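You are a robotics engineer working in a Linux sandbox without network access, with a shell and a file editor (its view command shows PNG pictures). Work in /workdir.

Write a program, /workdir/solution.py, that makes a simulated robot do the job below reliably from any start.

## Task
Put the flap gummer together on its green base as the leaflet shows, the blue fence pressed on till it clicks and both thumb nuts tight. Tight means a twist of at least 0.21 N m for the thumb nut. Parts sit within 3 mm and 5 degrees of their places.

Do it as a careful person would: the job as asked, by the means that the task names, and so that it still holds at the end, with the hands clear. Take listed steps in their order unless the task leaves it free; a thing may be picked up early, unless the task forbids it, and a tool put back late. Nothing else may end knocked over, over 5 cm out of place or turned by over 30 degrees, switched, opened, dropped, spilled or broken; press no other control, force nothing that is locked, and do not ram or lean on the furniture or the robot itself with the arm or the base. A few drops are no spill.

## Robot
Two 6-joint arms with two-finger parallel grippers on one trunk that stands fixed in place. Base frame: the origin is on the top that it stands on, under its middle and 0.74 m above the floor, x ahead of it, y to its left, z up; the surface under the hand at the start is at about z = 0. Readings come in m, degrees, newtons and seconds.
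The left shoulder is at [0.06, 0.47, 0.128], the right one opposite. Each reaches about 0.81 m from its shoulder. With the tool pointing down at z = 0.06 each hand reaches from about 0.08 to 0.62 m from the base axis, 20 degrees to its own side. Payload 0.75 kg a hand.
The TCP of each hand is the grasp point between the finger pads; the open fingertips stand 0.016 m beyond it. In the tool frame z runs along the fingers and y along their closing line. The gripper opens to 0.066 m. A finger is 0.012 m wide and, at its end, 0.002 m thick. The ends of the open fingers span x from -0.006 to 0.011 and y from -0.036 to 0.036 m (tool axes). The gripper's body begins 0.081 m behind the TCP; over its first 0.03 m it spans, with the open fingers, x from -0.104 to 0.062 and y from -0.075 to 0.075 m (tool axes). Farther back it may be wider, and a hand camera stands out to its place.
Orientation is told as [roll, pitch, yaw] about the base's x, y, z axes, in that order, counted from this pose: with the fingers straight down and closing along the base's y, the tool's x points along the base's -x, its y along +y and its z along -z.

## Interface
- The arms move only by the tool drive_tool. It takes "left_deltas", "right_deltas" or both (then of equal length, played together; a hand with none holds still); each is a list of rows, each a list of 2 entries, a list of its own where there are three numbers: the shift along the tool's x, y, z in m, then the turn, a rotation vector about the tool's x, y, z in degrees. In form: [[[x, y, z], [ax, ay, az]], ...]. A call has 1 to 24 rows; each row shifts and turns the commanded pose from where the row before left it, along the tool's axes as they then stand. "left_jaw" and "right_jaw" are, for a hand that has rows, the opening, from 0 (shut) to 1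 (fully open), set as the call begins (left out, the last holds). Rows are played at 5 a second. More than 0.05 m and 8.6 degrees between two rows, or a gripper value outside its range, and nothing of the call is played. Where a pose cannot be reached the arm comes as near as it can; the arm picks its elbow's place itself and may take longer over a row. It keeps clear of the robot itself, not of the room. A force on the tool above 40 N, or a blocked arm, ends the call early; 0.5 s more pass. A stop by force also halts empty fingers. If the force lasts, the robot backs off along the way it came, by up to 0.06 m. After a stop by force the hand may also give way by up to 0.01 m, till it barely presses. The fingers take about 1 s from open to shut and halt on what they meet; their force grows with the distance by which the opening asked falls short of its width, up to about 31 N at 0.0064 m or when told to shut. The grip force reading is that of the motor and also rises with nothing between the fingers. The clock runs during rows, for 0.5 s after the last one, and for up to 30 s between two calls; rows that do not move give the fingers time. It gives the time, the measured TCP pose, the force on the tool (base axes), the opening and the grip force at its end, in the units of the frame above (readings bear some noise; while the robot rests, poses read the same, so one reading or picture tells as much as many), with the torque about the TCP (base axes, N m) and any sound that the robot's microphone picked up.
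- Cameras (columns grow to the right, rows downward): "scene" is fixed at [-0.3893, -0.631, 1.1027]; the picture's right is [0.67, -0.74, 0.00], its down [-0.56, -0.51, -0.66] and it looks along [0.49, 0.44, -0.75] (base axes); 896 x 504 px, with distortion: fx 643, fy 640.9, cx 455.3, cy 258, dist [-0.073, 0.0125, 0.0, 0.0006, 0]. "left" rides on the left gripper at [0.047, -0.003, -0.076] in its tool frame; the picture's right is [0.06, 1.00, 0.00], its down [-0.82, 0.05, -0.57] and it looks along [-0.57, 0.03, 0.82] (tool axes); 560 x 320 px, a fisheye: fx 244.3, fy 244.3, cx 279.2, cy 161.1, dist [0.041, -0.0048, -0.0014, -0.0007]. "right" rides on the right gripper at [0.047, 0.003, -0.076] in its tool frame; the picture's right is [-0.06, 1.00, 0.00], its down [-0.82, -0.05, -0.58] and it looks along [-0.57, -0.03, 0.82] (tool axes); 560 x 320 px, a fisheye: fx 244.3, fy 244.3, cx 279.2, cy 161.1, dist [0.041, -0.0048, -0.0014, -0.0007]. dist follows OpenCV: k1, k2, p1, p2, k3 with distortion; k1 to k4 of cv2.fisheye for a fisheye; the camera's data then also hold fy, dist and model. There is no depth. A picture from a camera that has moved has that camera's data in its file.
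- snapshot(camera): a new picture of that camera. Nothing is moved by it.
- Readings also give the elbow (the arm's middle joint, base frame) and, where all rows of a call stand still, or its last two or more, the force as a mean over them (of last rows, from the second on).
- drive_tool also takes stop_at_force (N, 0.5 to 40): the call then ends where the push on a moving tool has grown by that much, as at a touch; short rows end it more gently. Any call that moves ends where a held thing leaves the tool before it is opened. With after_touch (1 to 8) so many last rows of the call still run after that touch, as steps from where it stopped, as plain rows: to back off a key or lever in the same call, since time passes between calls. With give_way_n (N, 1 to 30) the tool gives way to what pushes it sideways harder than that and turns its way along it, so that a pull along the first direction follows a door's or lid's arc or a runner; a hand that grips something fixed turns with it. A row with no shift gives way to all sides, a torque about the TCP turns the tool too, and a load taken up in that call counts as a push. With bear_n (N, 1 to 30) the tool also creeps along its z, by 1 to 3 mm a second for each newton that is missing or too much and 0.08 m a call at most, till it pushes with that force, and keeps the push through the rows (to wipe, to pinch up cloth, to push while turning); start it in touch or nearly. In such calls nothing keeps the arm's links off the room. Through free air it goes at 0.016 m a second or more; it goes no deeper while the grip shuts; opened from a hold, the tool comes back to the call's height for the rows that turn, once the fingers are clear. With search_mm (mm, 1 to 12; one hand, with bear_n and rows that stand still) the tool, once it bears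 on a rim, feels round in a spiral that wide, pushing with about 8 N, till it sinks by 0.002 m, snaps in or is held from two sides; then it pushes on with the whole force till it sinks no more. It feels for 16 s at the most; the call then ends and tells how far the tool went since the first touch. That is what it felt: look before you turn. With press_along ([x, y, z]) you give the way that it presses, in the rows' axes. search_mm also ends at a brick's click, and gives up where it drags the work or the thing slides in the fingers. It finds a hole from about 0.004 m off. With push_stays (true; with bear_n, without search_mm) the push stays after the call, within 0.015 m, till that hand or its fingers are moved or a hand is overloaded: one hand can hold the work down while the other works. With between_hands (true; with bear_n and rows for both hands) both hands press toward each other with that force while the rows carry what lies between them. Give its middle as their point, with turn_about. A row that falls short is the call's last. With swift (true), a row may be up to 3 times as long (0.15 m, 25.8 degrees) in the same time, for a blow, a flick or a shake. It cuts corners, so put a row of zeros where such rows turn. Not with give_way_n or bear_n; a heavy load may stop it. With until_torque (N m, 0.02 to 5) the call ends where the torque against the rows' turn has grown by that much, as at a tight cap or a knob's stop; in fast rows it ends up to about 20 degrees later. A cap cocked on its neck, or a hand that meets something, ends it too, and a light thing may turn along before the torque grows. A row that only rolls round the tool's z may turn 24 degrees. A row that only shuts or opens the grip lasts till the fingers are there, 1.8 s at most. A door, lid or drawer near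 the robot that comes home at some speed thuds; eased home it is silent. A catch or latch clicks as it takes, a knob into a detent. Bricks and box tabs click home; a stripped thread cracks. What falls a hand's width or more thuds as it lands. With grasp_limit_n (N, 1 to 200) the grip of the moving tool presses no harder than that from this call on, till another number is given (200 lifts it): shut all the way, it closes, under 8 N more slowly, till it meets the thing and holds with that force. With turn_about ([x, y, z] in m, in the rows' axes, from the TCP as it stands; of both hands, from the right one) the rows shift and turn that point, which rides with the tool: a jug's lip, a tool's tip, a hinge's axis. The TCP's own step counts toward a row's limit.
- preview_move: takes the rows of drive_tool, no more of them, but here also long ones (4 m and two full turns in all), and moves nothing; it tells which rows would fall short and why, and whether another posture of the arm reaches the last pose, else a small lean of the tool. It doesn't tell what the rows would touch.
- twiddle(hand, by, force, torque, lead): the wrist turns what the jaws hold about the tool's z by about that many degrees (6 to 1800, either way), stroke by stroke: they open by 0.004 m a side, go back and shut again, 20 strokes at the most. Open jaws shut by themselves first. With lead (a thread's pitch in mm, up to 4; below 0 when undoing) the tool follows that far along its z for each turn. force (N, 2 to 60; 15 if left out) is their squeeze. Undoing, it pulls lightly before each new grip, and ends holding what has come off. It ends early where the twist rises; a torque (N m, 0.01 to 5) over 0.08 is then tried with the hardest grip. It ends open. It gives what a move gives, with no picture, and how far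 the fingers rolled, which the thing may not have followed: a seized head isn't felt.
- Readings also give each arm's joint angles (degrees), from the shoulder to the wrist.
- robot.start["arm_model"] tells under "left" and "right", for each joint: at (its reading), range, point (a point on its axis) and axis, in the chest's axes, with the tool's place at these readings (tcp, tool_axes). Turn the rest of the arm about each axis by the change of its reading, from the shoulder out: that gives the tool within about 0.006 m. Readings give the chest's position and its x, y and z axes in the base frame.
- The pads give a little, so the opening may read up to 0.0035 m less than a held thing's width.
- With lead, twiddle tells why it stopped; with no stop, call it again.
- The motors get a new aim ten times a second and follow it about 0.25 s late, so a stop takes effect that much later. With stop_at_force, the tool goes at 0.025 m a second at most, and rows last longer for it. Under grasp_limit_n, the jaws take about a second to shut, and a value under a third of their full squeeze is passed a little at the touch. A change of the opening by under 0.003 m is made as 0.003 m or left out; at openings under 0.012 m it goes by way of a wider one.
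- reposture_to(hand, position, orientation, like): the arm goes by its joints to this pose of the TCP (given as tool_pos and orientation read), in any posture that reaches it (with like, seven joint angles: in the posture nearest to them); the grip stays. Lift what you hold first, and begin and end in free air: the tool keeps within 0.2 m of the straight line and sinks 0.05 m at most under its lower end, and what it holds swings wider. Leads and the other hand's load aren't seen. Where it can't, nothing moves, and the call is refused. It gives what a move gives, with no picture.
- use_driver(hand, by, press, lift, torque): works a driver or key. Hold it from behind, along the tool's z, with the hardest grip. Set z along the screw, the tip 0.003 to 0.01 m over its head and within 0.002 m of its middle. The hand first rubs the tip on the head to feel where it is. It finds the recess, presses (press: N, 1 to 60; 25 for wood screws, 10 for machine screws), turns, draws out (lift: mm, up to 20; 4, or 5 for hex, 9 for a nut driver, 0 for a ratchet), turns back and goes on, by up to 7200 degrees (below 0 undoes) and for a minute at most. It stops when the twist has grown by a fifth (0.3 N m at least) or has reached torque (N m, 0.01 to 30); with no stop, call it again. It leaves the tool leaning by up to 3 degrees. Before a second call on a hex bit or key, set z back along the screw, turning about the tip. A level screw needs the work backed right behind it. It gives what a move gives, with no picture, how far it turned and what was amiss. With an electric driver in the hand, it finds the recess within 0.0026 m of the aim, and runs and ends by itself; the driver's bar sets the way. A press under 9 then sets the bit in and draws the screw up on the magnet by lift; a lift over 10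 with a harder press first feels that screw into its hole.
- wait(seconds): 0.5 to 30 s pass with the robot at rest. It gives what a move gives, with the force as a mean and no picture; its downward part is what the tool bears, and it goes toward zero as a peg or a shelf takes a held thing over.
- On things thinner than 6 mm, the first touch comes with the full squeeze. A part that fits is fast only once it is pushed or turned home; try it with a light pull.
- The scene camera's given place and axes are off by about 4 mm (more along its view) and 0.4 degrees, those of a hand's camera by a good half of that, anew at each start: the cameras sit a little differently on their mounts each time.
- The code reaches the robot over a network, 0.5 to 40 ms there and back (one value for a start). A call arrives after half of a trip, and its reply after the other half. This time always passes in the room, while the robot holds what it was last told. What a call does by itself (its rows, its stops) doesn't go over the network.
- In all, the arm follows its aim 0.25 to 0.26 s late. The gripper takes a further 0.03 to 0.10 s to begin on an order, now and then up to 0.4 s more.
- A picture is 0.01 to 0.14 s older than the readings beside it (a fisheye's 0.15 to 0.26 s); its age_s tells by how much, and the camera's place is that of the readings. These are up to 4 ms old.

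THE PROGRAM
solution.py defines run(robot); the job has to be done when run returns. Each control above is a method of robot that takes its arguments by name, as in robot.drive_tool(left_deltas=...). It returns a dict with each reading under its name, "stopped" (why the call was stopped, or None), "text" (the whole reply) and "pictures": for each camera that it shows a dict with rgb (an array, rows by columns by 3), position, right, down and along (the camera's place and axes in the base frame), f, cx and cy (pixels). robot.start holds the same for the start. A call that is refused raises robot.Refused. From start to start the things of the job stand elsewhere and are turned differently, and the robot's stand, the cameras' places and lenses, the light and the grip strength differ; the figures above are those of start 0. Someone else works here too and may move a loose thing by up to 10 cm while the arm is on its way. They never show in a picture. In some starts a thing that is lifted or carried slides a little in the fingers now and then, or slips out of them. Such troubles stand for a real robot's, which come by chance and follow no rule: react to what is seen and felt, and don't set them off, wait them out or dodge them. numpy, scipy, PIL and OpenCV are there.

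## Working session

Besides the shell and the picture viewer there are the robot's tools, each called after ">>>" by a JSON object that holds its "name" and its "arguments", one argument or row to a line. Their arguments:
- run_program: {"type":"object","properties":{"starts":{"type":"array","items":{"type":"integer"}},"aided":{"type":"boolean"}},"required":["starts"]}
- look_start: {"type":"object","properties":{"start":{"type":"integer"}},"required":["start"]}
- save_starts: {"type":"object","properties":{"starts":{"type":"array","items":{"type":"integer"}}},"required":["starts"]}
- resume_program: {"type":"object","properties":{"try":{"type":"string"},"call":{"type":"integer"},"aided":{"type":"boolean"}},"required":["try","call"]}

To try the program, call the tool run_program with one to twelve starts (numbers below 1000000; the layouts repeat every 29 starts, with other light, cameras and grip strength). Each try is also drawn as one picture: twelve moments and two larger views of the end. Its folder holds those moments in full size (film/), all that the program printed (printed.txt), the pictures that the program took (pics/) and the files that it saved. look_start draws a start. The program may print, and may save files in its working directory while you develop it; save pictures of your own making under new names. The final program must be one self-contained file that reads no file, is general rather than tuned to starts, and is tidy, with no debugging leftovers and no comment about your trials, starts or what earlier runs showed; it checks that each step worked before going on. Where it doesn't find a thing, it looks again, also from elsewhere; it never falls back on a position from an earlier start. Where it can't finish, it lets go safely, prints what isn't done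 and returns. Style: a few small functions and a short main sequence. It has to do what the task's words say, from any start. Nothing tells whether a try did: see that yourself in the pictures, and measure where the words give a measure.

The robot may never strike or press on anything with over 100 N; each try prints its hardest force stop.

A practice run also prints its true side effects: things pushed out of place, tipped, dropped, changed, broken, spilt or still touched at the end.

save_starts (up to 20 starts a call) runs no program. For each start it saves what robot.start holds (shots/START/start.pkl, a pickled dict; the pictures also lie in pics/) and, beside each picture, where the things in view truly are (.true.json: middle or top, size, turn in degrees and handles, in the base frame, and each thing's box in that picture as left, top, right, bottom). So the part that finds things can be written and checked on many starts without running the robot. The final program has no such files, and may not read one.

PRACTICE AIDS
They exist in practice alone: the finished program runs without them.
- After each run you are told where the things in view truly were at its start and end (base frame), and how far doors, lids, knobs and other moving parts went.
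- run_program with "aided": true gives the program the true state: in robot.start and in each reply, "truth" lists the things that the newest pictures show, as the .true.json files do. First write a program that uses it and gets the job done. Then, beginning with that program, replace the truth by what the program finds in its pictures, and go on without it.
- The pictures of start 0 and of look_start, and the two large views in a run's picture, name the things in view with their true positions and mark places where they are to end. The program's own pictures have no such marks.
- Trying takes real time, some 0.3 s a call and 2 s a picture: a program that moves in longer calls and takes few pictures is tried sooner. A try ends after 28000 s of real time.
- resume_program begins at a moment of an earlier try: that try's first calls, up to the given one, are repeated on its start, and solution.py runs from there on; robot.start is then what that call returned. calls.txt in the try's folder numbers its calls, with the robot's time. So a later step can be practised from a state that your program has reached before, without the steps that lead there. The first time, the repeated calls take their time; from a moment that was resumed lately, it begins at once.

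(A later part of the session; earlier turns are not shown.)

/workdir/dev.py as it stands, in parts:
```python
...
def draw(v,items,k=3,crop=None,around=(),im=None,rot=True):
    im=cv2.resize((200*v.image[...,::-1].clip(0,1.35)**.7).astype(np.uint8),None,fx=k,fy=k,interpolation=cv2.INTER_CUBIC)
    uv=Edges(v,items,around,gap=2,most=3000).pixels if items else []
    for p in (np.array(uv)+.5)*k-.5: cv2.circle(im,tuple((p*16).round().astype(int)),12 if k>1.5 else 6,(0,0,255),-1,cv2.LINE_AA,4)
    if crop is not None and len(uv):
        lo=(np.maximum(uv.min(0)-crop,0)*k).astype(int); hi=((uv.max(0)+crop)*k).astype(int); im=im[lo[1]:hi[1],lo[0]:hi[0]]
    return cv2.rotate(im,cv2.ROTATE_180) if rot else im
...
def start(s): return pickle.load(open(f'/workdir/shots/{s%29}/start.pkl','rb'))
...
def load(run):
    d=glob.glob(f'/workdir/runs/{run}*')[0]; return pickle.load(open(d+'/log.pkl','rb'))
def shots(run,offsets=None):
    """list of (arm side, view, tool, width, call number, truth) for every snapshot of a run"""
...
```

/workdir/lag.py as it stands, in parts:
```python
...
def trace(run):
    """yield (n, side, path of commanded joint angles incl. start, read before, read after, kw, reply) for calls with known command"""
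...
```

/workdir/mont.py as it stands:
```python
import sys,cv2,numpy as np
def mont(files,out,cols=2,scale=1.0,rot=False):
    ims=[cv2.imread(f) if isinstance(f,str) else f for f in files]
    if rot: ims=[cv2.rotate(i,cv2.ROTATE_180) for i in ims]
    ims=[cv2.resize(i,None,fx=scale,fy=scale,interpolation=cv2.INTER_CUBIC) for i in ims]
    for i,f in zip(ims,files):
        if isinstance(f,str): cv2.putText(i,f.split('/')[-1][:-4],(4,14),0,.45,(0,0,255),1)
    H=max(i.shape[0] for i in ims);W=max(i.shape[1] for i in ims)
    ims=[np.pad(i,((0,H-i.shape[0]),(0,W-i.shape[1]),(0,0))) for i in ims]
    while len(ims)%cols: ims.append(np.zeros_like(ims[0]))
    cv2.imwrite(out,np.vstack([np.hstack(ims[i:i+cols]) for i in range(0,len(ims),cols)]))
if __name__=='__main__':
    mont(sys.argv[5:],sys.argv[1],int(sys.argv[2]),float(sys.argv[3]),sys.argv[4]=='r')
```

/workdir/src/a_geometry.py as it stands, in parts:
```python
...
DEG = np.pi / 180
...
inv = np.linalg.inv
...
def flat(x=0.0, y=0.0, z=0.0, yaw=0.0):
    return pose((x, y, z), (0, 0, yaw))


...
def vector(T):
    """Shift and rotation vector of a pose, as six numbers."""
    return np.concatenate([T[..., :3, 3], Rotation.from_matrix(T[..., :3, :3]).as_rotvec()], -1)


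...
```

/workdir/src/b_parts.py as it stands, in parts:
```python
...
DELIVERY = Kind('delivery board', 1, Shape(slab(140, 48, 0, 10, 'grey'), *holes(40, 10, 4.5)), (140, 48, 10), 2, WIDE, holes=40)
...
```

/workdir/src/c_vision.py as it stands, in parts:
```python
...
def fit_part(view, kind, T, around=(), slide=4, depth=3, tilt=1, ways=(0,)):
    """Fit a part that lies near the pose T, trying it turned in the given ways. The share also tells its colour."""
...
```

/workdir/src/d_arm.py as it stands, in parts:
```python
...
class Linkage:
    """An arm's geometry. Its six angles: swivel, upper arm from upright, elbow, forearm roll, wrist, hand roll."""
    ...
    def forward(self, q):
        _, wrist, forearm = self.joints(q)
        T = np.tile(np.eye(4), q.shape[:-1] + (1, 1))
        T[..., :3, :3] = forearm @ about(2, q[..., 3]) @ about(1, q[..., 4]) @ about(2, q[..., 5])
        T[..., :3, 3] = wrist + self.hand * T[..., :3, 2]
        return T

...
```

View /workdir/start0/pics/000_scene.png

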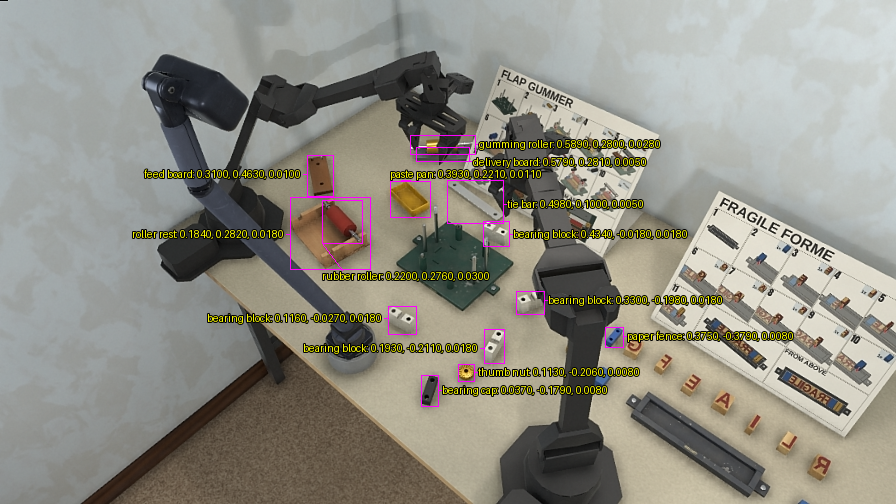

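```bash
cd /workdir && ls runs && cut -c1-220 runs/012_start6/printed.txt | head -150
```

```text
002_start1
004_start2
005_start0
006_start27
007_start0
007_start27
008_start0
008_start1
008_start12
008_start13
008_start15
008_start18
008_start19
008_start20
008_start22
008_start24
008_start25
008_start6
009_start0
010_start1
010_start6
011_start0
012_start1
012_start6
013_start4
014_start4
015_start4
  63 base [315.9 52.7 0.0 | 0.0 0.0 -0.2]
  63 offsets [-0.1 -0.4  0.7  1.4 -1.2  1.2  0.4]
  63 offsets [-1.2 -0.4  0.2  3.3 -1.   1.6  0. ]
  63 gumming roller [75.7 245.8 18.9 | -1.7 -3.1 -57.2]
  63 rubber roller [486.0 453.2 27.7 | 0.3 -0.4 77.2]
  63 paste pan [470.1 203.1 -2.6 | 0.0 0.0 39.1]
  63 feed board [362.5 527.4 1.0 | 0.0 0.0 142.8]
  63 delivery board [498.4 410.1 2.2 | 0.0 0.0 87.7]
  63 tie bar [596.4 397.9 -0.3 | 0.0 0.0 73.8]
  63 bearing block [412.2 -221.9 0.7 | 0.0 0.0 95.1]
  63 bearing block [138.2 -46.3 -1.9 | 0.0 0.0 168.7]
  63 bearing block [246.6 218.6 -1.9 | 0.0 0.0 5.0]
  63 bearing block [101.4 30.3 0.4 | 0.0 0.0 103.6]
  63 bearing cap [355.4 -271.8 -0.1 | 0.0 0.0 122.8]
  63 bearing cap [482.4 -90.8 -1.3 | 0.0 0.0 34.1]
  63 paper fence [343.7 -169.4 -1.1 | 0.0 0.0 117.6]
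  63 thumb nut [71.2 -184.3 1.3 | 0.0 0.0 -0.0]
  63 thumb nut [472.9 28.4 1.1 | 0.0 0.0 0.0]
  63 roller rest [286.1 336.4 -0.8 | 0.0 0.0 90.5]
  63 MOVE paste pan left score -1.0 seat grip [-13.9 0.0 29.7 | 9.4 0.0 179.8] from [470.1 203.1 -2.6 | 0.0 0.0 39.1] to [315.9 52.7 12.0 | 0.0 0.0 89.8]
  65    follow 0.99 0.78 126 [2.4 2.0 1.0 | 0.2 -0.0 -0.3]
  67    follow 0.99 0.75 171 [-0.6 0.6 -1.0 | 0.4 0.2 -0.0]
  69    follow 1.00 0.74 199 [-0.4 -0.1 0.2 | 0.4 0.3 -0.1]
  69    grasp miss [-0.6 -0.4 -0.7 | -0.4 0.1 -0.1]
  70    width 51.1 [0.3 -0.4 -1.5 | -0.2 0.1 -0.1]
  72    held 0.76 124 [0.1 -0.2 1.1 | -0.1 0.2 0.1]
  74    held 0.99 160 [-1.7 -0.0 0.3 | -0.1 -0.6 0.1]
  74    base 0.89 239 [-0.2 1.4 -3.5 | 0.1 0.0 0.2]
  74   over seat [-3.3 -0.4 82.1 | 0.0 -0.8 -0.5]
  76    held 1.00 166 [-0.3 0.0 0.2 | -0.0 0.5 -0.1]
  76    base 0.90 549 [0.6 0.3 2.1 | -0.1 -0.0 -0.1]
  76   over seat [0.7 2.3 15.1 | 0.1 -0.1 -0.1]
  78    held 1.00 165 [-0.0 -0.0 -0.0 | -0.0 -0.0 0.0]
  78    base 0.90 566 [0.1 0.2 -0.1 | 0.0 -0.0 -0.0]
  78   over seat [0.8 1.4 7.3 | 0.3 -0.2 -0.1]
  81    held 1.00 165 [0.0 -0.0 -0.0 | 0.0 0.0 -0.0]
  81    base 0.91 554 [-0.0 -0.2 -0.1 | -0.0 -0.0 0.0]
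  81   over seat [-0.3 -1.0 9.2 | 0.1 0.0 0.2]
  84    held 1.00 165 [-0.0 -0.0 -0.0 | -0.0 -0.0 0.0]
  84    base 0.91 552 [-0.2 0.2 -0.2 | 0.0 0.1 -0.0]
  84   over seat [-1.3 0.1 8.5 | -0.1 0.1 -0.1]
  87    held 1.00 165 [0.0 0.0 0.0 | 0.0 -0.0 -0.0]
  87    base 0.90 559 [0.2 -0.2 0.4 | -0.0 -0.1 0.0]
  87   over seat [0.3 -1.1 9.3 | 0.3 0.0 0.2]
  90       bear 3 {} F [-0.2, 3.6, 7.7] 
  90   sunk [-1.3 -0.9 5.2 | -0.3 -0.2 0.0]
  91       bear 3 {} F [1.1, 0.1, 3.2] 
  91   sunk [-1.3 -0.9 5.3 | -0.3 -0.2 0.0]
  92       bear 6 {'search_mm': 3} F [2.0, -2.7, 2.3] {'stopped': 'stopped in row 4 (left hand): it sank and bears again, or is held from two sides; the commanded pose is now the measured one', 'the left tool went since 
  93       bear 3 {} F [1.3, -1.1, 6.2] 
  93   sunk [-1.6 -0.2 -0.0 | -0.3 0.3 -0.2]
  95    held 1.00 165 [-0.0 0.0 0.1 | 0.0 -0.1 -0.0]
  95    base 0.88 555 [-0.1 0.4 0.1 | 0.0 -0.1 -0.0]
  95   in seat [-1.2 -0.4 0.0 | -0.1 0.3 -0.2]
  99   check base 0.87 part 1.00 0.76 121 [-0.5 -0.6 0.5 | 0.0 0.5 -0.4]
  99 MOVE bearing block left score -1.2 seat grip [5.8 0.0 41.0 | -20.4 -0.0 178.8] from [246.6 218.6 -1.9 | 0.0 0.0 5.0] to [315.8 125.6 12.0 | 0.0 0.0 -0.1]
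 102    follow 0.91 0.84 182 [-0.7 3.2 -0.4 | -0.1 0.3 -0.1]
 104    follow 0.87 0.71 203 [0.6 -0.6 1.8 | 0.2 0.0 0.2]
 106    follow 0.80 0.58 219 [0.0 0.1 0.1 | 0.1 0.1 0.1]
 108    follow 0.83 0.60 225 [-0.0 0.0 0.2 | 0.1 0.1 -0.1]
 109    grasp miss [1.0 2.3 -4.1 | -0.6 0.1 -0.0]
 110    width 17.4 [1.8 1.6 0.2 | -0.2 0.2 0.2]
 112    held 0.62 152 [-1.1 -0.3 0.4 | -0.0 0.0 0.6]
 112    held wide 0.63 153 [-1.1 -0.4 0.4 | -0.1 0.0 0.8]
 114    held 0.66 160 [0.1 -0.0 0.2 | -0.0 -0.0 0.4]
 114    held wide 0.66 160 [0.1 -0.0 0.2 | -0.1 -0.1 0.4]
 114    base 0.86 479 [-0.2 1.0 0.2 | 0.0 -0.1 -0.4]
 114   over seat [-3.1 1.5 130.3 | 1.2 0.7 0.9]
 116    held 0.68 167 [-0.0 -0.1 0.0 | -0.0 0.0 0.2]
 116    held wide 0.68 167 [-0.0 -0.1 0.0 | -0.1 0.1 0.2]
 116    base 0.88 492 [-0.4 0.8 -0.9 | 0.1 0.1 0.3]
 116   over seat [-0.5 2.3 120.7 | 0.9 0.6 -0.2]
 119    held 0.68 167 [-0.0 -0.1 -0.0 | -0.0 0.0 0.1]
 119    held wide 0.69 168 [-0.0 -0.1 -0.0 | -0.1 0.0 0.1]
 119    base 0.88 495 [0.2 -0.0 0.6 | -0.0 0.0 0.0]
 119   over seat [-1.3 2.8 115.9 | 0.1 0.2 -0.0]
 122    held 0.72 175 [0.0 -0.1 0.0 | -0.1 0.0 0.0]
 122    held wide 0.72 175 [0.0 -0.1 0.0 | -0.1 0.0 0.1]
 122    base 0.87 461 [-0.3 -0.1 0.3 | 0.1 -0.2 0.1]
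 122   over seat [1.4 0.9 116.3 | 0.1 0.2 0.1]
 125    held 0.70 169 [-0.0 -0.0 -0.0 | -0.0 -0.0 -0.0]
 125    held wide 0.70 169 [-0.0 -0.0 -0.0 | -0.1 -0.0 -0.0]
 125    base 0.87 491 [0.2 -0.2 -0.2 | -0.2 0.1 -0.1]
 125   over seat [-1.1 2.0 115.9 | 0.3 -0.0 -0.2]
 128    held 0.68 167 [-0.0 0.0 0.0 | -0.0 0.0 -0.0]
 128    held wide 0.68 167 [-0.0 -0.0 0.0 | -0.0 0.0 -0.0]
 128    base 0.87 496 [-0.1 0.1 0.1 | 0.1 0.1 0.0]
 128   over seat [-1.0 2.4 115.9 | 0.5 0.3 -0.1]
 131       bear 3 {} F [-0.3, -1.5, 5.3] 
 131   sunk [0.8 -3.9 115.8 | -1.2 -0.6 -0.1]
 132       bear 3 {} F [-0.6, 0.0, 4.7] 
 132   sunk [0.9 -3.8 115.8 | -1.2 -0.6 -0.1]
 133       bear 6 {'search_mm': 3} F [3.3, -2.5, 2.6] {'the left tool went since the first touch': [-0.0029, 0.003, -0.0571]}
 134       bear 3 {} F [2.9, -2.5, 3.3] 
 134   sunk [-1.5 -0.9 49.2 | -1.9 -1.0 -0.1]
 135       bear 3 {} F [2.5, -3.4, 3.9] 
 135   sunk [-1.2 -1.0 47.5 | -1.9 -1.0 0.0]
 136       bear 3 {} F [2.7, -3.1, 4.0] 
 136   sunk [-1.3 -1.1 45.2 | -1.9 -0.9 0.0]
 137       bear 3 {} F [3.6, -1.9, 3.6] 
 137   sunk [-1.4 -0.9 41.9 | -1.9 -0.9 -0.0]
 138       bear 3 {} F [4.0, -2.9, 3.5] 
 138   sunk [-1.4 -1.1 39.6 | -1.9 -0.9 -0.0]
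 139       bear 3 {} F [3.5, -2.7, 3.4] 
 139   sunk [-1.5 -1.0 36.7 | -1.9 -0.9 -0.0]
 140       bear 3 {} F [3.8, -3.1, 3.1] 
 140   sunk [-1.4 -0.9 34.1 | -1.9 -0.9 -0.0]
 141       bear 3 {} F [3.4, -2.6, 3.8] 
 141   sunk [-1.6 -1.2 31.5 | -1.9 -0.9 -0.0]
 142       bear 3 {} F [3.5, -2.1, 3.4] 
 142   sunk [-1.4 -1.0 29.1 | -1.9 -0.9 -0.1]
 143       bear 3 {} F [3.0, -2.5, 3.3] 
 143   sunk [-1.4 -1.0 26.8 | -1.9 -0.9 -0.1]
 144       bear 3 {} F [3.5, -2.9, 4.3] 
 144   sunk [-1.1 -1.0 24.7 | -1.9 -0.9 -0.1]
 145       bear 3 {} F [3.3, -2.5, 3.1] 
 145   sunk [-1.5 -0.9 19.1 | -1.8 -0.8 -0.2]
 146       bear 3 {} F [3.1, -2.3, 3.4] 
 146   sunk [-1.5 -1.1 15.5 | -1.7 -0.7 -0.2]
 147       bear 3 {} F [2.4, -0.7, 3.6] 
 147   sunk [-1.6 -0.9 11.6 | -1.7 -0.7 -0.2]
 148       bear 3 {} F [2.5, -2.6, 3.2] 
 148   sunk [-1.5 -1.0 9.0 | -1.7 -0.7 -0.2]
 149       bear 3 {} F [2.5, -1.0, 3.4] 
 149   sunk [-1.5 -1.0 6.4 | -1.7 -0.6 -0.2]
 150       bear 3 {} F [3.3, -1.9, 3.2] 
 150   sunk [-1.6 -0.9 4.3 | -1.7 -0.6 -0.2]
 151       bear 3 {} F [2.9, -1.1, 3.5] 
 151   sunk [-1.4 -0.9 2.8 | -1.7 -0.6 -0.2]
 152       bear 3 {} F [3.4, -2.6, 3.7] 
 152   sunk [-1.5 -1.0 1.5 | -1.7 -0.6 -0.2]
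 153       bear 3 {} F [3.3, -2.0, 3.7] 
 153   sunk [-1.5 -0.7 0.1 | -1.7 -0.6 -0.2]
 155    held 0.71 118 [-0.2 0.1 0.1 | 0.0 0.4 -0.2]
 155    held wide 0.70 128 [-2.8 0.3 -1.7 | 0.1 4.1 -0.1]
 155    base 0.75 626 [-0.2 0.4 -0.1 | 0.1 -0.0 0.1]
 155   in seat [-0.3 -0.5 0.2 | -1.7 -0.2 -0.5]
 159   check base 0.80 part 0.83 0.79 143 [-1.2 -0.3 0.1 | 0.6 0.9 -0.4]
 159 MOVE bearing block right score -1.3 seat grip [5.8 0.0 41.0 | -20.4 -0.0 178.8] from [412.2 -221.9 0.7 | 0.0 0.0 95.1] to [315.6 -19.0 12.0 | 0.0 0.0 -0.1]
 163    follow 0.79 0.77 175 [-1.1 0.5 -1.0 | 0.0 0.2 0.2]
 165    follow 0.89 0.54 222 [-0.5 0.5 1.2 | -0.0 -0.0 0.0]
 167    follow 0.76 0.44 227 [-0.3 0.1 0.4 | -0.0 0.2 0.0]
 169    follow 0.77 0.50 256 [0.0 -0.2 -0.3 | 0.1 0.5 -0.1]
 170    grasp miss [0.8 2.7 -3.2 | -0.6 -0.2 0.0]
 171    width 17.4 [-2.0 -0.4 1.6 | 0.0 -0.5 0.3]
 173    held 0.55 161 [-0.2 0.2 0.3 | 0.0 1.4 -0.2]
 173    held wide 0.57 169 [-0.4 0.2 0.3 | 0.0 1.8 -0.1]
 176    held 0.76 199 [0.8 -0.1 0.4 | 0.0 -1.4 -0.1]
 176    base 0.86 496 [-0.7 -0.6 0.8 | 0.3 0.0 0.4]
 176   over seat [-3.4 0.7 139.9 | -0.3 -1.3 -0.0]
```

```bash
cd /workdir && cat > t.py <<'E'
from lag import *
rows=[]
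for run in ['012_start1','012_start6','013','014','015']:
    tr=trace(run); known={}
    for n,side,q,b,a,kw,r in tr:
        if 'rep' in kw: known[side]=1; continue
        if side not in known: continue
        mv=np.diff(q,axis=0); mv=mv[abs(mv).max(1)>1e-5]
        if not len(mv): continue
        for j in range(6):
            d=np.sign(mv[-1,j])
            tail=0
            for m in mv[::-1,j]:
                if np.sign(m)!=d: break
                tail+=m
            if abs(tail)>(2.5*DEG) or (abs(a[j]-b[j])>.25*DEG and np.sign(a[j]-b[j])==d and np.all(np.sign(mv[:,j])*d>=0)):
                rows.append((run+side[0],j,d,(q[-1,j]-a[j])/DEG,abs(mv[-1,j])/DEG,*a,r[side+'_width']))
arm=Linkage(start(0),'left')
for j in range(6):
    R=[r for r in rows if r[1]==j]
    d=np.array([r[2] for r in R]); y=np.array([r[3] for r in R]); sp=np.array([r[4] for r in R]); q=np.array([r[5:11] for r in R])
    s1=np.sin(q[:,1]); s2=np.sin(q[:,1]+q[:,2])
    for name,X in [('const',np.c_[d*0+1,d]),('speed',np.c_[d*0+1,d,d*np.minimum(sp,3)]),('reach',np.c_[d*0+1,d,d*np.minimum(sp,3),s1,s1*d,s2,s2*d])]:
        c=np.linalg.lstsq(X,y,rcond=None)[0]; res=y-X@c
        print(j,name,len(y),c.round(2),'rms %.2f mad %.2f'%(res.std(),1.48*np.median(abs(res))))
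    for key in sorted(set(r[0] for r in R)):
        m=np.array([r[0]==key for r in R])
        print('    ',key,m.sum(),'+: %.2f±%.2f  -: %.2f±%.2f'%(np.median(y[m&(d>0)]),res[m&(d>0)].std(),np.median(y[m&(d<0)]),res[m&(d<0)].std()))
E
python t.py 2>&1 | grep -v Warn
```

```text
Traceback (most recent call last):
  File "/workdir/t.py", line 4, in <module>
    tr=trace(run); known={}
  File "/workdir/lag.py", line 4, in trace
    st,log=load(run); rb=Fake(st); arms={h:Arm(rb,h) for h in('left','right')}; cmd={h:a.forward(a.read) for h,a in arms.items()}; out=[]
           ~~~~^^^^^
  File "/workdir/dev.py", line 44, in load
    d=glob.glob(f'/workdir/runs/{run}*')[0]; return pickle.load(open(d+'/log.pkl','rb'))
                                                                ~~~~^^^^^^^^^^^^^^^^^^^
FileNotFoundError: [Errno 2] No such file or directory: '/workdir/runs/013_start4/log.pkl'
```

```bash
cd /workdir && sed -i "s/'013',//" t.py && python t.py 2>&1 | grep -v Warn; cat x4.py
```

```text
Traceback (most recent call last):
  File "/workdir/t.py", line 4, in <module>
    tr=trace(run); known={}
  File "/workdir/lag.py", line 4, in trace
    st,log=load(run); rb=Fake(st); arms={h:Arm(rb,h) for h in('left','right')}; cmd={h:a.forward(a.read) for h,a in arms.items()}; out=[]
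           ~~~~^^^^^
  File "/workdir/dev.py", line 44, in load
    d=glob.glob(f'/workdir/runs/{run}*')[0]; return pickle.load(open(d+'/log.pkl','rb'))
                                                                ~~~~^^^^^^^^^^^^^^^^^^^
FileNotFoundError: [Errno 2] No such file or directory: '/workdir/runs/014_start4/log.pkl'

def run(robot):
    out = []
    for side, T in (('left', flat(0.3, 0.12, 0.2, 0.5) @ DOWN), ('right', flat(0.33, -0.05, 0.18, 0) @ DOWN)):
        a = Arm(robot, side); a.adrift = True
        if side == 'left':
            b = Arm(robot, 'right'); b.swing([b.inverse(flat(0.33, -0.41, 0.25) @ DOWN)]); keep = b
        else:
            prev.swing([prev.inverse(flat(0.33, 0.41, 0.25) @ DOWN)]); a = keep; a.adrift = True
        prev = a
        a.swing([a.inverse(T)], hold=2)
        def go(tag, path, hold):
            a.play(path, hold=hold); out.append((side, tag, a.command.copy(), a.read.copy(), a.reply[side + '_joint angles'], a.reply['t'])); _pickle.dump(out, open('lag.pkl', 'wb'))
        c0 = a.command.copy()
        for k in list(range(1, 13)) + list(range(11, -13, -1)) + list(range(-11, 1)):
            go('stair', [c0 + k * 0.2 * DEG * np.array([.6, 1, 1, .6, .6, .6])], 0)
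        for rep in range(2):
            for s in (1, -1):
                go('step', [c0, c0 + s * 1.5 * DEG], 0)
                for _ in range(3): go('wait', [], 1)
                go('wait', [], 15)
        W = np.array([.45, .8, .8, .45, .45, .45]) * DEG
        for s in (1, -1, 1, -1):
            go('step', [c0, c0 + s * 1.5 * DEG], 1)
            go('dither1', [c0] + [c0 + W * (-1) ** k * (1.6 - 1.3 * k / 15) for k in range(16)] + [c0], 1)
        for s in (1, -1, 1, -1):
            go('step', [c0, c0 + s * 1.5 * DEG], 1)
            go('dither2', [c0] + [c0 + W * (-1) ** (k // 2) * (1.4 - 1.0 * (k // 2) / 9) for k in range(20)] + [c0], 1)
    _pickle.dump(out, open('lag.pkl', 'wb'))
```

```bash
cd /workdir && sed -i "s/,'014','015'//" t.py && python t.py 2>&1 | grep -v Warn; ls runs/015_start4 runs/014_start4; python - <<'E'
import pickle,numpy as np
np.set_printoptions(precision=2,suppress=True,linewidth=250,formatter={'float':lambda x:'%6.2f'%x})
import glob
f=glob.glob('/workdir/runs/01[45]*/lag.pkl')[-1]
o=pickle.load(open(f,'rb'))
r0=o[0][3]
for s,tag,c,r,j,t in o[:48]:
    print(s[0],tag,np.degrees(r-r0),np.degrees(c-r))
E
```

```text
  return _methods._mean(a, axis=axis, dtype=dtype,
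  ret = ret.dtype.type(ret / rcount)
  ret = _var(a, axis=axis, dtype=dtype, out=out, ddof=ddof,
  arrmean = um.true_divide(arrmean, div, out=arrmean,
  ret = ret.dtype.type(ret / rcount)
0 const 57 [0.04 0.23] rms 0.19 mad 0.15
0 speed 57 [ 0.04  0.25 -0.02] rms 0.19 mad 0.17
0 reach 57 [-0.3   0.23 -0.03 -0.02 -0.33  0.41  0.17] rms 0.18 mad 0.16
     012_start1l 9 +: 0.17±0.08  -: -0.35±0.40
     012_start1r 1 +: nan±nan  -: -0.24±0.00
     012_start6l 46 +: 0.30±0.12  -: -0.14±0.15
     012_start6r 1 +: nan±nan  -: -0.33±0.00
1 const 109 [-0.78  0.58] rms 0.40 mad 0.38
1 speed 109 [-0.76  0.68 -0.09] rms 0.39 mad 0.34
1 reach 109 [ 0.49  0.38  0.   -0.95  0.53 -1.08  0.04] rms 0.26 mad 0.19
     012_start1l 38 +: -0.05±0.26  -: -1.08±0.30
     012_start1r 1 +: nan±nan  -: -0.89±0.00
     012_start6l 69 +: -0.33±0.22  -: -1.49±0.26
     012_start6r 1 +: nan±nan  -: -0.98±0.00
2 const 127 [-0.6   0.52] rms 0.27 mad 0.27
2 speed 127 [-0.59  0.53 -0.02] rms 0.27 mad 0.27
2 reach 127 [ 0.12  0.41 -0.01  0.01 -0.1  -0.77  0.15] rms 0.27 mad 0.25
     012_start1l 46 +: 0.04±0.29  -: -1.01±0.37
     012_start1r 1 +: -0.34±0.00  -: nan±nan
     012_start6l 79 +: -0.08±0.23  -: -1.17±0.25
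     012_start6r 1 +: 0.14±0.00  -: nan±nan
3 const 79 [0.01 0.05] rms 0.22 mad 0.19
3 speed 79 [ 0.01 -0.02  0.21] rms 0.20 mad 0.17
3 reach 79 [-0.38 -0.27  0.21  0.02  0.05  0.42  0.27] rms 0.20 mad 0.14
     012_start1l 35 +: 0.08±0.18  -: 0.03±0.24
     012_start1r 1 +: 0.25±0.00  -: nan±nan
     012_start6l 42 +: 0.02±0.11  -: -0.16±0.18
     012_start6r 1 +: 0.21±0.00  -: nan±nan
4 const 145 [-0.01  0.19] rms 0.29 mad 0.31
4 speed 145 [-0.02  0.2  -0.01] rms 0.29 mad 0.31
4 reach 145 [-0.81  0.41 -0.01 -0.    0.2   0.87 -0.33] rms 0.27 mad 0.28
     012_start1l 51 +: 0.02±0.21  -: -0.36±0.33
     012_start1r 1 +: nan±nan  -: 0.16±0.00
     012_start6l 92 +: 0.22±0.18  -: -0.15±0.24
     012_start6r 1 +: -0.14±0.00  -: nan±nan
5 const 91 [0.04 0.25] rms 0.30 mad 0.26
5 speed 91 [0.05 0.14 0.08] rms 0.28 mad 0.26
5 reach 91 [ 0.09  0.1   0.08  0.28 -0.17 -0.16  0.13] rms 0.27 mad 0.26
     012_start1l 25 +: 0.15±0.17  -: -0.32±0.29
     012_start1r 1 +: 0.28±0.00  -: nan±nan
     012_start6l 64 +: 0.30±0.25  -: -0.07±0.23
     012_start6r 1 +: 0.47±0.00  -: nan±nan
runs/014_start4:
calls.txt
film
film.png
pics
printed.txt
solution.py

runs/015_start4:
calls.txt
film
film.png
lag.pkl
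pics
printed.txt
solution.py
l stair [  0.00   0.00   0.00   0.00   0.00   0.00] [  0.01  -0.15  -0.31   0.01   0.29  -0.10]
l stair [  0.03   0.14   0.30  -0.06  -0.04   0.03] [  0.10  -0.09  -0.41   0.19   0.44  -0.01]
l stair [ -0.01   0.53   0.24   0.42   0.39   0.06] [  0.26  -0.28  -0.15  -0.17   0.14   0.08]
l stair [  0.15   0.66   0.43   0.35   0.28   0.13] [  0.22  -0.21  -0.14   0.03   0.36   0.13]
l stair [  0.25   1.04   0.48   0.42   0.55   0.12] [  0.24  -0.39   0.00   0.07   0.22   0.26]
l stair [  0.50   1.11   0.91   0.39   0.65   0.18] [  0.11  -0.27  -0.23   0.23   0.24   0.32]
l stair [  0.50   1.53   0.96   0.80   1.15   0.24] [  0.22  -0.48  -0.07  -0.07  -0.14   0.38]
l stair [  0.52   1.74   1.23   0.76   1.28   0.26] [  0.33  -0.49  -0.14   0.09  -0.15   0.48]
l stair [  0.76   1.84   1.59   0.84   1.10   0.69] [  0.21  -0.40  -0.31   0.13   0.15   0.17]
l stair [  0.83   1.87   1.82   0.97   1.03   0.74] [  0.26  -0.22  -0.33   0.12   0.33   0.24]
l stair [  1.02   2.07   1.81   0.94   1.25   0.94] [  0.19  -0.22  -0.12   0.28   0.23   0.16]
l stair [  1.10   2.37   1.91   1.31   1.40   0.97] [  0.23  -0.33  -0.02   0.02   0.20   0.25]
l stair [  1.16   2.38   2.00   1.05   1.64   0.97] [  0.05  -0.53  -0.32   0.17  -0.15   0.13]
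l stair [  1.15   2.42   1.95   1.02   1.45   0.96] [ -0.07  -0.77  -0.46   0.07  -0.09   0.02]
l stair [  1.13   2.39   1.97   1.02   1.46   0.94] [ -0.16  -0.94  -0.68  -0.05  -0.22  -0.08]
l stair [  1.14   2.36   1.95   1.00   1.30   0.95] [ -0.29  -1.12  -0.87  -0.14  -0.18  -0.21]
l stair [  1.08   2.43   1.82   0.75   0.99   0.92] [ -0.35  -1.38  -0.94  -0.01   0.01  -0.30]
l stair [  0.77   2.42   1.32   0.79   1.21   0.71] [ -0.16  -1.57  -0.63  -0.17  -0.32  -0.21]
l stair [  0.77   2.41   1.18   0.53   0.88   0.73] [ -0.28  -1.76  -0.70  -0.04  -0.11  -0.35]
l stair [  0.74   2.12   1.12   0.45   0.53   0.71] [ -0.37  -1.67  -0.84  -0.08   0.11  -0.45]
l stair [  0.52   1.98   0.87   0.28   0.44   0.50] [ -0.27  -1.74  -0.78  -0.02   0.09  -0.36]
l stair [  0.42   1.87   0.73   0.26   0.60   0.40] [ -0.29  -1.82  -0.84  -0.12  -0.19  -0.38]
l stair [  0.19   1.60   0.41   0.15   0.29   0.28] [ -0.18  -1.75  -0.72  -0.14  -0.01  -0.38]
l stair [  0.19   1.52   0.42  -0.06   0.28   0.30] [ -0.31  -1.87  -0.94  -0.05  -0.11  -0.52]
l stair [  0.06   1.41   0.10  -0.22   0.22   0.18] [ -0.29  -1.96  -0.81  -0.01  -0.17  -0.52]
l stair [  0.02   1.12  -0.09  -0.41   0.02  -0.25] [ -0.38  -1.87  -0.82   0.06  -0.09  -0.21]
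l stair [ -0.12   0.82  -0.33  -0.47  -0.05  -0.29] [ -0.35  -1.77  -0.79  -0.00  -0.15  -0.29]
l stair [ -0.23   0.67  -0.38  -0.60  -0.23  -0.30] [ -0.36  -1.82  -0.93   0.02  -0.08  -0.40]
l stair [ -0.39   0.43  -0.54  -0.64  -0.23  -0.36] [ -0.32  -1.78  -0.98  -0.06  -0.20  -0.46]
l stair [ -0.57   0.37  -0.85  -0.69  -0.35  -0.44] [ -0.26  -1.92  -0.86  -0.14  -0.20  -0.50]
l stair [ -0.70   0.03  -0.90  -0.74  -0.48  -0.97] [ -0.25  -1.79  -1.02  -0.21  -0.19  -0.09]
l stair [ -0.99  -0.22  -1.04  -0.69  -0.79  -1.17] [ -0.08  -1.73  -1.07  -0.37  -0.01  -0.01]
l stair [ -0.95  -0.48  -1.20  -1.24  -0.93  -1.12] [ -0.24  -1.68  -1.11   0.05   0.01  -0.18]
l stair [ -1.05  -0.63  -1.50  -1.18  -0.99  -1.13] [ -0.26  -1.72  -1.02  -0.13  -0.04  -0.29]
l stair [ -1.10  -0.81  -1.75  -1.23  -1.15  -1.19] [ -0.33  -1.74  -0.96  -0.20  -0.01  -0.35]
l stair [ -1.41  -1.10  -1.82  -1.26  -1.39  -1.40] [ -0.14  -1.65  -1.09  -0.28   0.12  -0.26]
l stair [ -1.43  -1.14  -1.91  -1.36  -1.27  -1.42] [ -0.00  -1.42  -0.81  -0.06   0.11  -0.12]
l stair [ -1.42  -1.13  -1.96  -1.36  -1.12  -1.42] [  0.11  -1.22  -0.55   0.05   0.09  -0.00]
l stair [ -1.42  -1.16  -1.90  -1.14  -0.96  -1.41] [  0.23  -0.99  -0.41  -0.05   0.05   0.11]
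l stair [ -1.32  -1.18  -1.57  -1.14  -1.27  -1.40] [  0.25  -0.77  -0.55   0.07   0.48   0.22]
l stair [ -1.25  -1.14  -1.58  -1.01  -0.91  -1.43] [  0.30  -0.61  -0.33   0.06   0.23   0.38]
l stair [ -1.04  -1.16  -1.50  -0.90  -0.88  -1.43] [  0.21  -0.39  -0.21   0.08   0.32   0.49]
l stair [ -0.94  -1.08  -1.39  -0.57  -0.50  -0.93] [  0.23  -0.27  -0.13  -0.13   0.06   0.11]
l stair [ -0.81  -0.87  -1.27  -0.53  -0.33  -0.90] [  0.22  -0.28  -0.04  -0.06   0.01   0.20]
l stair [ -0.69  -0.67  -0.98  -0.59  -0.30  -0.78] [  0.22  -0.28  -0.14   0.12   0.11   0.20]
l stair [ -0.57  -0.52  -0.58  -0.55  -0.35  -0.65] [  0.21  -0.23  -0.33   0.20   0.28   0.19]
l stair [ -0.50  -0.29  -0.47  -0.19  -0.12  -0.60] [  0.27  -0.26  -0.24  -0.03   0.17   0.26]
l stair [ -0.38  -0.05  -0.41  -0.16  -0.02  -0.58] [  0.27  -0.30  -0.10   0.05   0.19   0.36]
```

```bash
cd /workdir && cat > t.py <<'E'
from dev import *
np.set_printoptions(precision=2,suppress=True,linewidth=250,formatter={'float':lambda x:'%6.2f'%x})
o=pickle.load(open('runs/015_start4/lag.pkl','rb'))
arm=Linkage(start(4),'left')
r0=o[0][3]; j0=np.array(o[0][4])
for s,tag,c,r,j,t in o[:48]:
    print(np.degrees(r-r0),np.array(j)-j0, (arm.forward(r)[:3,3]-arm.forward(r0)[:3,3])*1e3,(arm.forward(c)[:3,3]-arm.forward(r)[:3,3])*1e3)
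print(np.degrees(r0),j0)
st,log=load('012_start6')
print(log[120][2]['text'])
E
python t.py
```

```text
[  0.00   0.00   0.00   0.00   0.00   0.00] [  0.00   0.00   0.00   0.00   0.00   0.00   0.00] [  0.00   0.00   0.00] [  0.09   0.06   2.75]
[  0.03   0.14   0.30  -0.06  -0.04   0.03] [  0.00   0.30   0.00   0.20   0.00   0.10   0.00] [ -0.50   0.70  -2.60] [  1.13   0.87   2.86]
[ -0.01   0.53   0.24   0.42   0.39   0.06] [  0.00   0.60   0.00   0.20  -0.40   0.40   0.00] [  0.20   2.20  -5.10] [  0.96   0.89   2.88]
[  0.15   0.66   0.43   0.35   0.28   0.13] [ -0.10   0.70   0.00   0.30  -0.50   0.50  -0.10] [  0.80   2.90  -7.00] [  0.88   1.73   2.31]
[  0.25   1.04   0.48   0.42   0.55   0.12] [ -0.20   1.10   0.00   0.40  -0.40   0.70  -0.10] [  1.20   4.10 -10.00] [  0.98   2.08   2.86]
[  0.50   1.11   0.91   0.39   0.65   0.18] [ -0.50   1.10   0.00   0.90  -0.40   0.70  -0.20] [  1.50   6.70 -12.70] [  1.17   1.05   3.13]
[  0.50   1.53   0.96   0.80   1.15   0.24] [ -0.50   1.60   0.00   1.00  -0.90   1.20  -0.20] [  1.80   8.80 -15.80] [  1.34   0.52   3.80]
[  0.52   1.74   1.23   0.76   1.28   0.26] [ -0.50   1.80   0.00   1.10  -0.90   1.40  -0.20] [  1.00   9.90 -18.60] [  2.60   1.01   4.20]
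[  0.76   1.84   1.59   0.84   1.10   0.69] [ -0.70   1.90   0.00   1.60  -0.90   1.20  -0.70] [  2.20  11.70 -21.20] [  1.84   0.81   4.41]
[  0.83   1.87   1.82   0.97   1.03   0.74] [ -0.80   1.90   0.00   1.70  -1.00   1.20  -0.80] [  2.60  12.80 -22.50] [  1.88   1.33   3.33]
[  1.02   2.07   1.81   0.94   1.25   0.94] [ -1.00   2.10   0.00   1.80  -1.00   1.30  -0.90] [  3.30  14.00 -23.80] [  1.59   1.75   2.28]
[  1.10   2.37   1.91   1.31   1.40   0.97] [ -1.00   2.40   0.00   1.90  -1.40   1.40  -0.90] [  4.40  15.70 -26.40] [  0.89   1.69   2.53]
[  1.16   2.38   2.00   1.05   1.64   0.97] [ -1.10   2.50   0.00   1.90  -1.20   1.80  -1.00] [  3.30  16.40 -26.80] [  1.59  -0.65   5.28]
[  1.15   2.42   1.95   1.02   1.45   0.96] [ -1.10   2.50   0.00   1.90  -1.10   1.60  -1.00] [  3.70  15.60 -26.90] [  0.78  -1.47   7.73]
[  1.13   2.39   1.97   1.02   1.46   0.94] [ -1.10   2.50   0.00   1.90  -1.10   1.60  -1.00] [  3.50  15.60 -26.80] [  0.54  -3.09  10.01]
[  1.14   2.36   1.95   1.00   1.30   0.95] [ -1.10   2.50   0.00   1.80  -1.10   1.50  -1.00] [  3.80  15.10 -26.60] [ -0.20  -4.19  12.20]
[  1.08   2.43   1.82   0.75   0.99   0.92] [ -1.00   2.50   0.00   1.70  -0.80   1.10  -0.90] [  3.70  13.00 -26.60] [ -0.56  -3.68  14.60]
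[  0.77   2.42   1.32   0.79   1.21   0.71] [ -0.70   2.50   0.00   1.20  -0.80   1.30  -0.70] [  2.80  10.70 -24.00] [ -0.13  -2.95  14.43]
[  0.77   2.41   1.18   0.53   0.88   0.73] [ -0.70   2.40   0.00   1.20  -0.60   0.90  -0.70] [  3.00   8.80 -23.40] [ -0.82  -2.62  16.26]
[  0.74   2.12   1.12   0.45   0.53   0.71] [ -0.70   2.20   0.00   1.10  -0.50   0.60  -0.70] [  3.30   7.50 -21.10] [ -1.62  -2.87  16.41]
[  0.52   1.98   0.87   0.28   0.44   0.50] [ -0.50   2.00   0.00   0.90  -0.40   0.50  -0.50] [  2.20   5.20 -18.90] [ -1.04  -2.11  16.68]
[  0.42   1.87   0.73   0.26   0.60   0.40] [ -0.40   1.90   0.00   0.70  -0.30   0.70  -0.40] [  1.50   4.80 -17.30] [ -0.87  -3.23  17.56]
[  0.19   1.60   0.41   0.15   0.29   0.28] [ -0.20   1.60   0.00   0.40  -0.20   0.40  -0.30] [  1.00   1.90 -13.80] [ -0.91  -1.84  16.55]
[  0.19   1.52   0.42  -0.06   0.28   0.30] [ -0.10   1.60   0.00   0.30   0.00   0.40  -0.30] [  0.40   1.60 -13.30] [ -0.87  -3.04  18.56]
[  0.06   1.41   0.10  -0.22   0.22   0.18] [  0.00   1.50   0.00   0.00   0.10   0.30  -0.20] [ -0.10  -0.40 -10.90] [ -0.94  -2.52  18.68]
[  0.02   1.12  -0.09  -0.41   0.02  -0.25] [  0.00   1.20   0.00  -0.20   0.30   0.10   0.20] [ -0.20  -1.90  -7.80] [ -1.43  -2.49  18.12]
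[ -0.12   0.82  -0.33  -0.47  -0.05  -0.29] [  0.20   0.80   0.00  -0.30   0.40   0.00   0.30] [ -0.80  -3.30  -4.40] [ -1.43  -2.54  17.28]
[ -0.23   0.67  -0.38  -0.60  -0.23  -0.30] [  0.30   0.70   0.00  -0.50   0.50  -0.10   0.40] [ -1.50  -4.60  -3.00] [ -1.34  -2.68  18.44]
[ -0.39   0.43  -0.54  -0.64  -0.23  -0.36] [  0.40   0.50   0.00  -0.50   0.60  -0.20   0.40] [ -2.40  -5.60  -0.40] [ -1.07  -3.10  18.42]
[ -0.57   0.37  -0.85  -0.69  -0.35  -0.44] [  0.60   0.40   0.00  -0.90   0.60  -0.30   0.40] [ -2.80  -7.70   1.70] [ -1.31  -2.41  18.92]
[ -0.70   0.03  -0.90  -0.74  -0.48  -0.97] [  0.70   0.10   0.00  -1.00   0.60  -0.40   0.90] [ -3.60  -8.50   4.40] [ -1.17  -3.01  18.82]
[ -0.99  -0.22  -1.04  -0.69  -0.79  -1.17] [  1.00  -0.10   0.00  -1.20   0.70  -0.60   1.10] [ -4.60 -10.70   7.10] [ -0.84  -2.18  18.75]
[ -0.95  -0.48  -1.20  -1.24  -0.93  -1.12] [  1.00  -0.40   0.00  -1.30   1.10  -0.80   1.10] [ -5.50 -12.20   9.90] [ -0.62  -2.05  18.58]
[ -1.05  -0.63  -1.50  -1.18  -0.99  -1.13] [  1.10  -0.50   0.00  -1.60   1.10  -0.80   1.10] [ -5.40 -13.40  12.60] [ -1.42  -2.19  18.53]
[ -1.10  -0.81  -1.75  -1.23  -1.15  -1.19] [  1.20  -0.80   0.00  -1.80   1.10  -1.00   1.20] [ -5.20 -14.70  15.40] [ -2.34  -2.22  18.39]
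[ -1.41  -1.10  -1.82  -1.26  -1.39  -1.40] [  1.50  -1.00   0.00  -1.90   1.20  -1.20   1.50] [ -6.90 -16.60  18.00] [ -1.36  -1.64  18.47]
[ -1.43  -1.14  -1.91  -1.36  -1.27  -1.42] [  1.50  -1.10   0.00  -2.00   1.30  -1.10   1.50] [ -7.40 -16.70  18.70] [ -0.14  -0.22  15.09]
[ -1.42  -1.13  -1.96  -1.36  -1.12  -1.42] [  1.50  -1.10   0.00  -2.00   1.30  -1.10   1.50] [ -7.50 -16.40  18.90] [  0.68   0.81  12.23]
[ -1.42  -1.16  -1.90  -1.14  -0.96  -1.41] [  1.50  -1.10   0.00  -2.00   1.10  -0.80   1.50] [ -7.30 -15.30  18.80] [  1.18   1.05   9.68]
[ -1.32  -1.18  -1.57  -1.14  -1.27  -1.40] [  1.40  -1.10   0.00  -1.70   1.00  -1.10   1.50] [ -6.70 -14.80  17.20] [  1.26   1.92   8.65]
[ -1.25  -1.14  -1.58  -1.01  -0.91  -1.43] [  1.30  -1.10   0.00  -1.70   1.00  -0.80   1.50] [ -6.50 -13.30  16.90] [  1.73   1.79   6.32]
[ -1.04  -1.16  -1.50  -0.90  -0.88  -1.43] [  1.10  -1.10   0.00  -1.60   0.90  -0.80   1.40] [ -5.10 -11.90  16.60] [  0.99   1.79   4.02]
[ -0.94  -1.08  -1.39  -0.57  -0.50  -0.93] [  1.00  -1.00   0.00  -1.40   0.50  -0.40   0.90] [ -4.40  -9.50  15.30] [  0.93   0.80   2.72]
[ -0.81  -0.87  -1.27  -0.53  -0.33  -0.90] [  0.90  -0.80   0.00  -1.30   0.50  -0.30   0.90] [ -3.90  -8.30  13.10] [  1.06   1.02   2.34]
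[ -0.69  -0.67  -0.98  -0.59  -0.30  -0.78] [  0.70  -0.60   0.00  -1.00   0.50  -0.20   0.80] [ -3.80  -7.20  10.10] [  1.57   1.36   2.78]
[ -0.57  -0.52  -0.58  -0.55  -0.35  -0.65] [  0.60  -0.50   0.00  -0.70   0.50  -0.20   0.70] [ -3.50  -5.70   6.90] [  1.87   1.31   3.42]
[ -0.50  -0.29  -0.47  -0.19  -0.12  -0.60] [  0.50  -0.20   0.00  -0.60   0.10   0.00   0.60] [ -2.60  -4.00   4.60] [  1.56   1.08   3.18]
[ -0.38  -0.05  -0.41  -0.16  -0.02  -0.58] [  0.40   0.00   0.00  -0.50   0.10   0.10   0.50] [ -1.90  -3.20   2.50] [  1.43   1.76   2.76]
[-55.65  24.48  68.44   0.11  88.17 -84.16] [ 55.60  13.20   0.00  79.70   0.00  88.10  84.10]
t: 194.7
left_tool_pos: [0.3175, 0.1251, 0.1678]
left_orientation: [-0.2, 11.3, -179.7]
left_contact_force: [-1.9, 3.0, -1.0]
left_wrist_torque: [-0.01, 0.0, -0.04]
left_width: 0.0174
left_grasp_force: 28.1
left_joint angles: [57.7, 10.4, 0.0, 88.9, -10.0, 75.0, -119.9]
left_elbow: [0.1199, 0.3751, 0.412]
right_tool_pos: [0.3917, -0.3976, 0.2256]
right_orientation: [-1.1, -2.0, -63.9]
right_contact_force: [0.6, -0.7, 0.2]
right_wrist_torque: [0.03, 0.0, 0.05]
right_width: 0.0659
right_grasp_force: 0.1
right_joint angles: [13.6, -3.4, 0.0, 94.5, -2.2, 89.6, 77.5]
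right_elbow: [0.101, -0.4599, 0.4311]
left joints allow a turn about the tool's z of: [50.0, -290.0]
chest position: [0.0001, 0.0001, 0.1281]
chest axes: [[1.0, 0.0, 0.0], [0.0, 1.0, 0.0], [0.0, 0.0, 1.0]]
```

```bash
cd /workdir && grep -n "delivery" -A12 runs/012_start6/printed.txt | sed -n 14,60p | cut -c1-200; cat > t.py <<'E'
from dev import *
off=np.array([[-0.1,-0.4,0.7,1.4,-1.2,1.2,0.4],[-1.2,-0.4,0.2,3.3,-1.,1.6,0.]])*DEG
V=[v for v in shots('012_start6',off) if 315<v.n<362]
ims=[]
for v in V[:9]:
    T=flat(.4984,.4101,0.001,87.7*DEG)
    f=fit_part(v,DELIVERY,T,[],3,3,.7)
    print(v.n,v.side,f.share,f.colour,f.count,vector(inv(T)@f.pose)*[1e3,1e3,1e3,57,57,57])
    ims.append(draw(v,[(DELIVERY.shape,f.pose)],k=1.6))
mont(ims[:6],'v/a.png',2)
E
python t.py
```

```text
--
279: 307 MOVE delivery board left score -0.0 seat grip [3.0 0.0 18.0 | 0.0 0.0 0.0] from [498.4 410.1 2.2 | 0.0 0.0 87.7] to [375.5 50.6 52.0 | 0.0 0.0 89.8]
280- 310    follow 0.36 0.97 81 [-0.4 1.4 -1.7 | -0.2 0.6 0.0]
281- 310    follow 0.37 0.97 82 [-0.3 1.4 -1.7 | -0.2 0.5 0.0]
282:the delivery board is not where it was
283: 315 MOVE delivery board left score -0.0 seat grip [3.0 0.0 18.0 | 0.0 0.0 0.0] from [496.9 409.0 1.8 | 0.0 0.0 88.2] to [375.5 50.6 52.0 | 0.0 0.0 89.8]
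284- 317    follow 0.35 0.96 79 [1.0 -0.9 -0.6 | -0.1 0.7 -0.2]
285- 317    follow 0.35 0.96 78 [1.0 -1.0 -0.6 | -0.1 0.7 -0.3]
286:the delivery board is not where it was
287: 322 MOVE delivery board left score -0.0 seat grip [3.0 0.0 18.0 | 0.0 0.0 0.0] from [500.0 409.2 -0.1 | 0.0 0.0 87.2] to [375.5 50.6 52.0 | 0.0 0.0 89.8]
288- 324    follow 0.37 0.95 82 [0.4 1.7 0.2 | -0.1 0.4 0.6]
289- 324    follow 0.37 0.96 82 [0.4 1.7 0.2 | -0.0 0.4 0.6]
290:the delivery board is not where it was
291: 330 MOVE delivery board left score -0.0 seat grip [3.0 0.0 18.0 | 0.0 0.0 0.0] from [497.4 409.1 -0.1 | 0.0 0.0 88.3] to [375.5 50.6 52.0 | 0.0 0.0 89.8]
292- 332    follow 0.40 0.96 90 [0.6 -0.0 1.4 | -0.1 0.4 -0.3]
293- 332    follow 0.40 0.96 90 [0.6 -0.1 1.7 | -0.2 0.6 -0.3]
294:the delivery board is not where it was
295: 335 MOVE delivery board left score -0.0 seat grip [3.0 0.0 18.0 | 0.0 0.0 0.0] from [497.4 407.4 1.5 | 0.0 0.0 88.0] to [375.5 50.6 52.0 | 0.0 0.0 89.8]
296- 337    follow 0.35 0.96 77 [2.1 -0.6 -0.4 | -0.1 0.6 -0.1]
297- 337    follow 0.35 0.96 77 [2.1 -0.6 -0.4 | -0.1 0.5 -0.1]
298:the delivery board is not where it was
299: 340 MOVE delivery board left score -0.0 seat grip [3.0 0.0 18.0 | 0.0 0.0 0.0] from [496.3 408.7 2.1 | 0.0 0.0 88.1] to [375.5 50.6 52.0 | 0.0 0.0 89.8]
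300- 342    follow 0.36 0.96 81 [1.1 -1.1 -1.2 | -0.2 0.5 -0.1]
301- 342    follow 0.37 0.96 82 [1.1 -1.1 -1.3 | -0.2 0.5 -0.1]
302:the delivery board is not where it was
303: 345 MOVE delivery board left score -0.0 seat grip [3.0 0.0 18.0 | 0.0 0.0 0.0] from [499.1 408.7 1.4 | 0.0 0.0 87.6] to [375.5 50.6 52.0 | 0.0 0.0 89.8]
304- 347    follow 0.36 0.95 80 [0.9 1.7 -0.9 | -0.2 0.6 0.5]
305- 347    follow 0.36 0.96 80 [0.9 1.7 -1.0 | -0.2 0.5 0.5]
306:the delivery board is not where it was
307: 350 MOVE delivery board left score -0.0 seat grip [3.0 0.0 18.0 | 0.0 0.0 0.0] from [498.1 407.7 0.6 | 0.0 0.0 88.0] to [375.5 50.6 52.0 | 0.0 0.0 89.8]
308- 352    follow 0.35 0.96 79 [1.9 -0.8 0.1 | -0.1 0.6 0.3]
309- 352    follow 0.35 0.96 79 [1.9 -0.8 0.2 | -0.1 0.6 0.3]
310:the delivery board is not where it was
311: 356 MOVE delivery board left score -0.0 seat grip [3.0 0.0 18.0 | 0.0 0.0 0.0] from [499.5 409.2 0.5 | 0.0 0.0 87.7] to [375.5 50.6 52.0 | 0.0 0.0 89.8]
312- 359    follow 0.35 0.95 79 [0.3 1.9 1.6 | -0.2 0.7 0.1]
313- 359    follow 0.34 0.95 78 [0.2 1.9 2.0 | -0.2 0.8 0.1]
314:the delivery board is not where it was
315-Traceback (most recent call last):
316-  File "solution.py", line 1517, in run
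317-    _run(SPY)
318-    ~~~~^^^^^
319-  File "solution.py", line 1482, in run
320-    fill(bench, seat)
321-    ~~~~^^^^^^^^^^^^^
322-  File "solution.py", line 1471, in fill
323-    raise Trouble(f'the {seat.kind.name} would not go to its place')
324:<run_path>.Trouble: the delivery board would not go to its place
317 left 0.34529147982062797 0.9576665 77 [ 2.015  2.044 -0.311 -0.134  0.643  0.329]
320 left 0.36363636363636387 0.9598477 52 [ 1.586  1.98   1.085  0.043  0.047 -0.111]
322 left 0.9694430170109813 0.92574286 91 [ 0.703 -0.262 -0.383  0.066  0.075 -0.083]
324 left 0.3660714285714286 0.9551792 82 [ 1.645  1.629 -1.17  -0.067  0.501  0.079]
328 left 0.39059967585089156 0.9065149 67 [ 4.58   2.155  4.021 -0.009  0.072  0.009]
330 left 0.8932584269662922 0.92819494 150 [ 0.164  2.547 -0.852  0.19  -0.068  0.628]
332 left 0.40969162995594716 0.9605901 93 [ 1.624  2.475  0.131 -0.184  0.546  0.355]
335 left 0.9830866807610994 0.84487665 150 [-1.646  2.097  0.835 -0.097 -0.024  0.356]
337 left 0.35267857142857145 0.9580886 79 [ 1.471  1.896 -0.36  -0.131  0.557  0.239]
```

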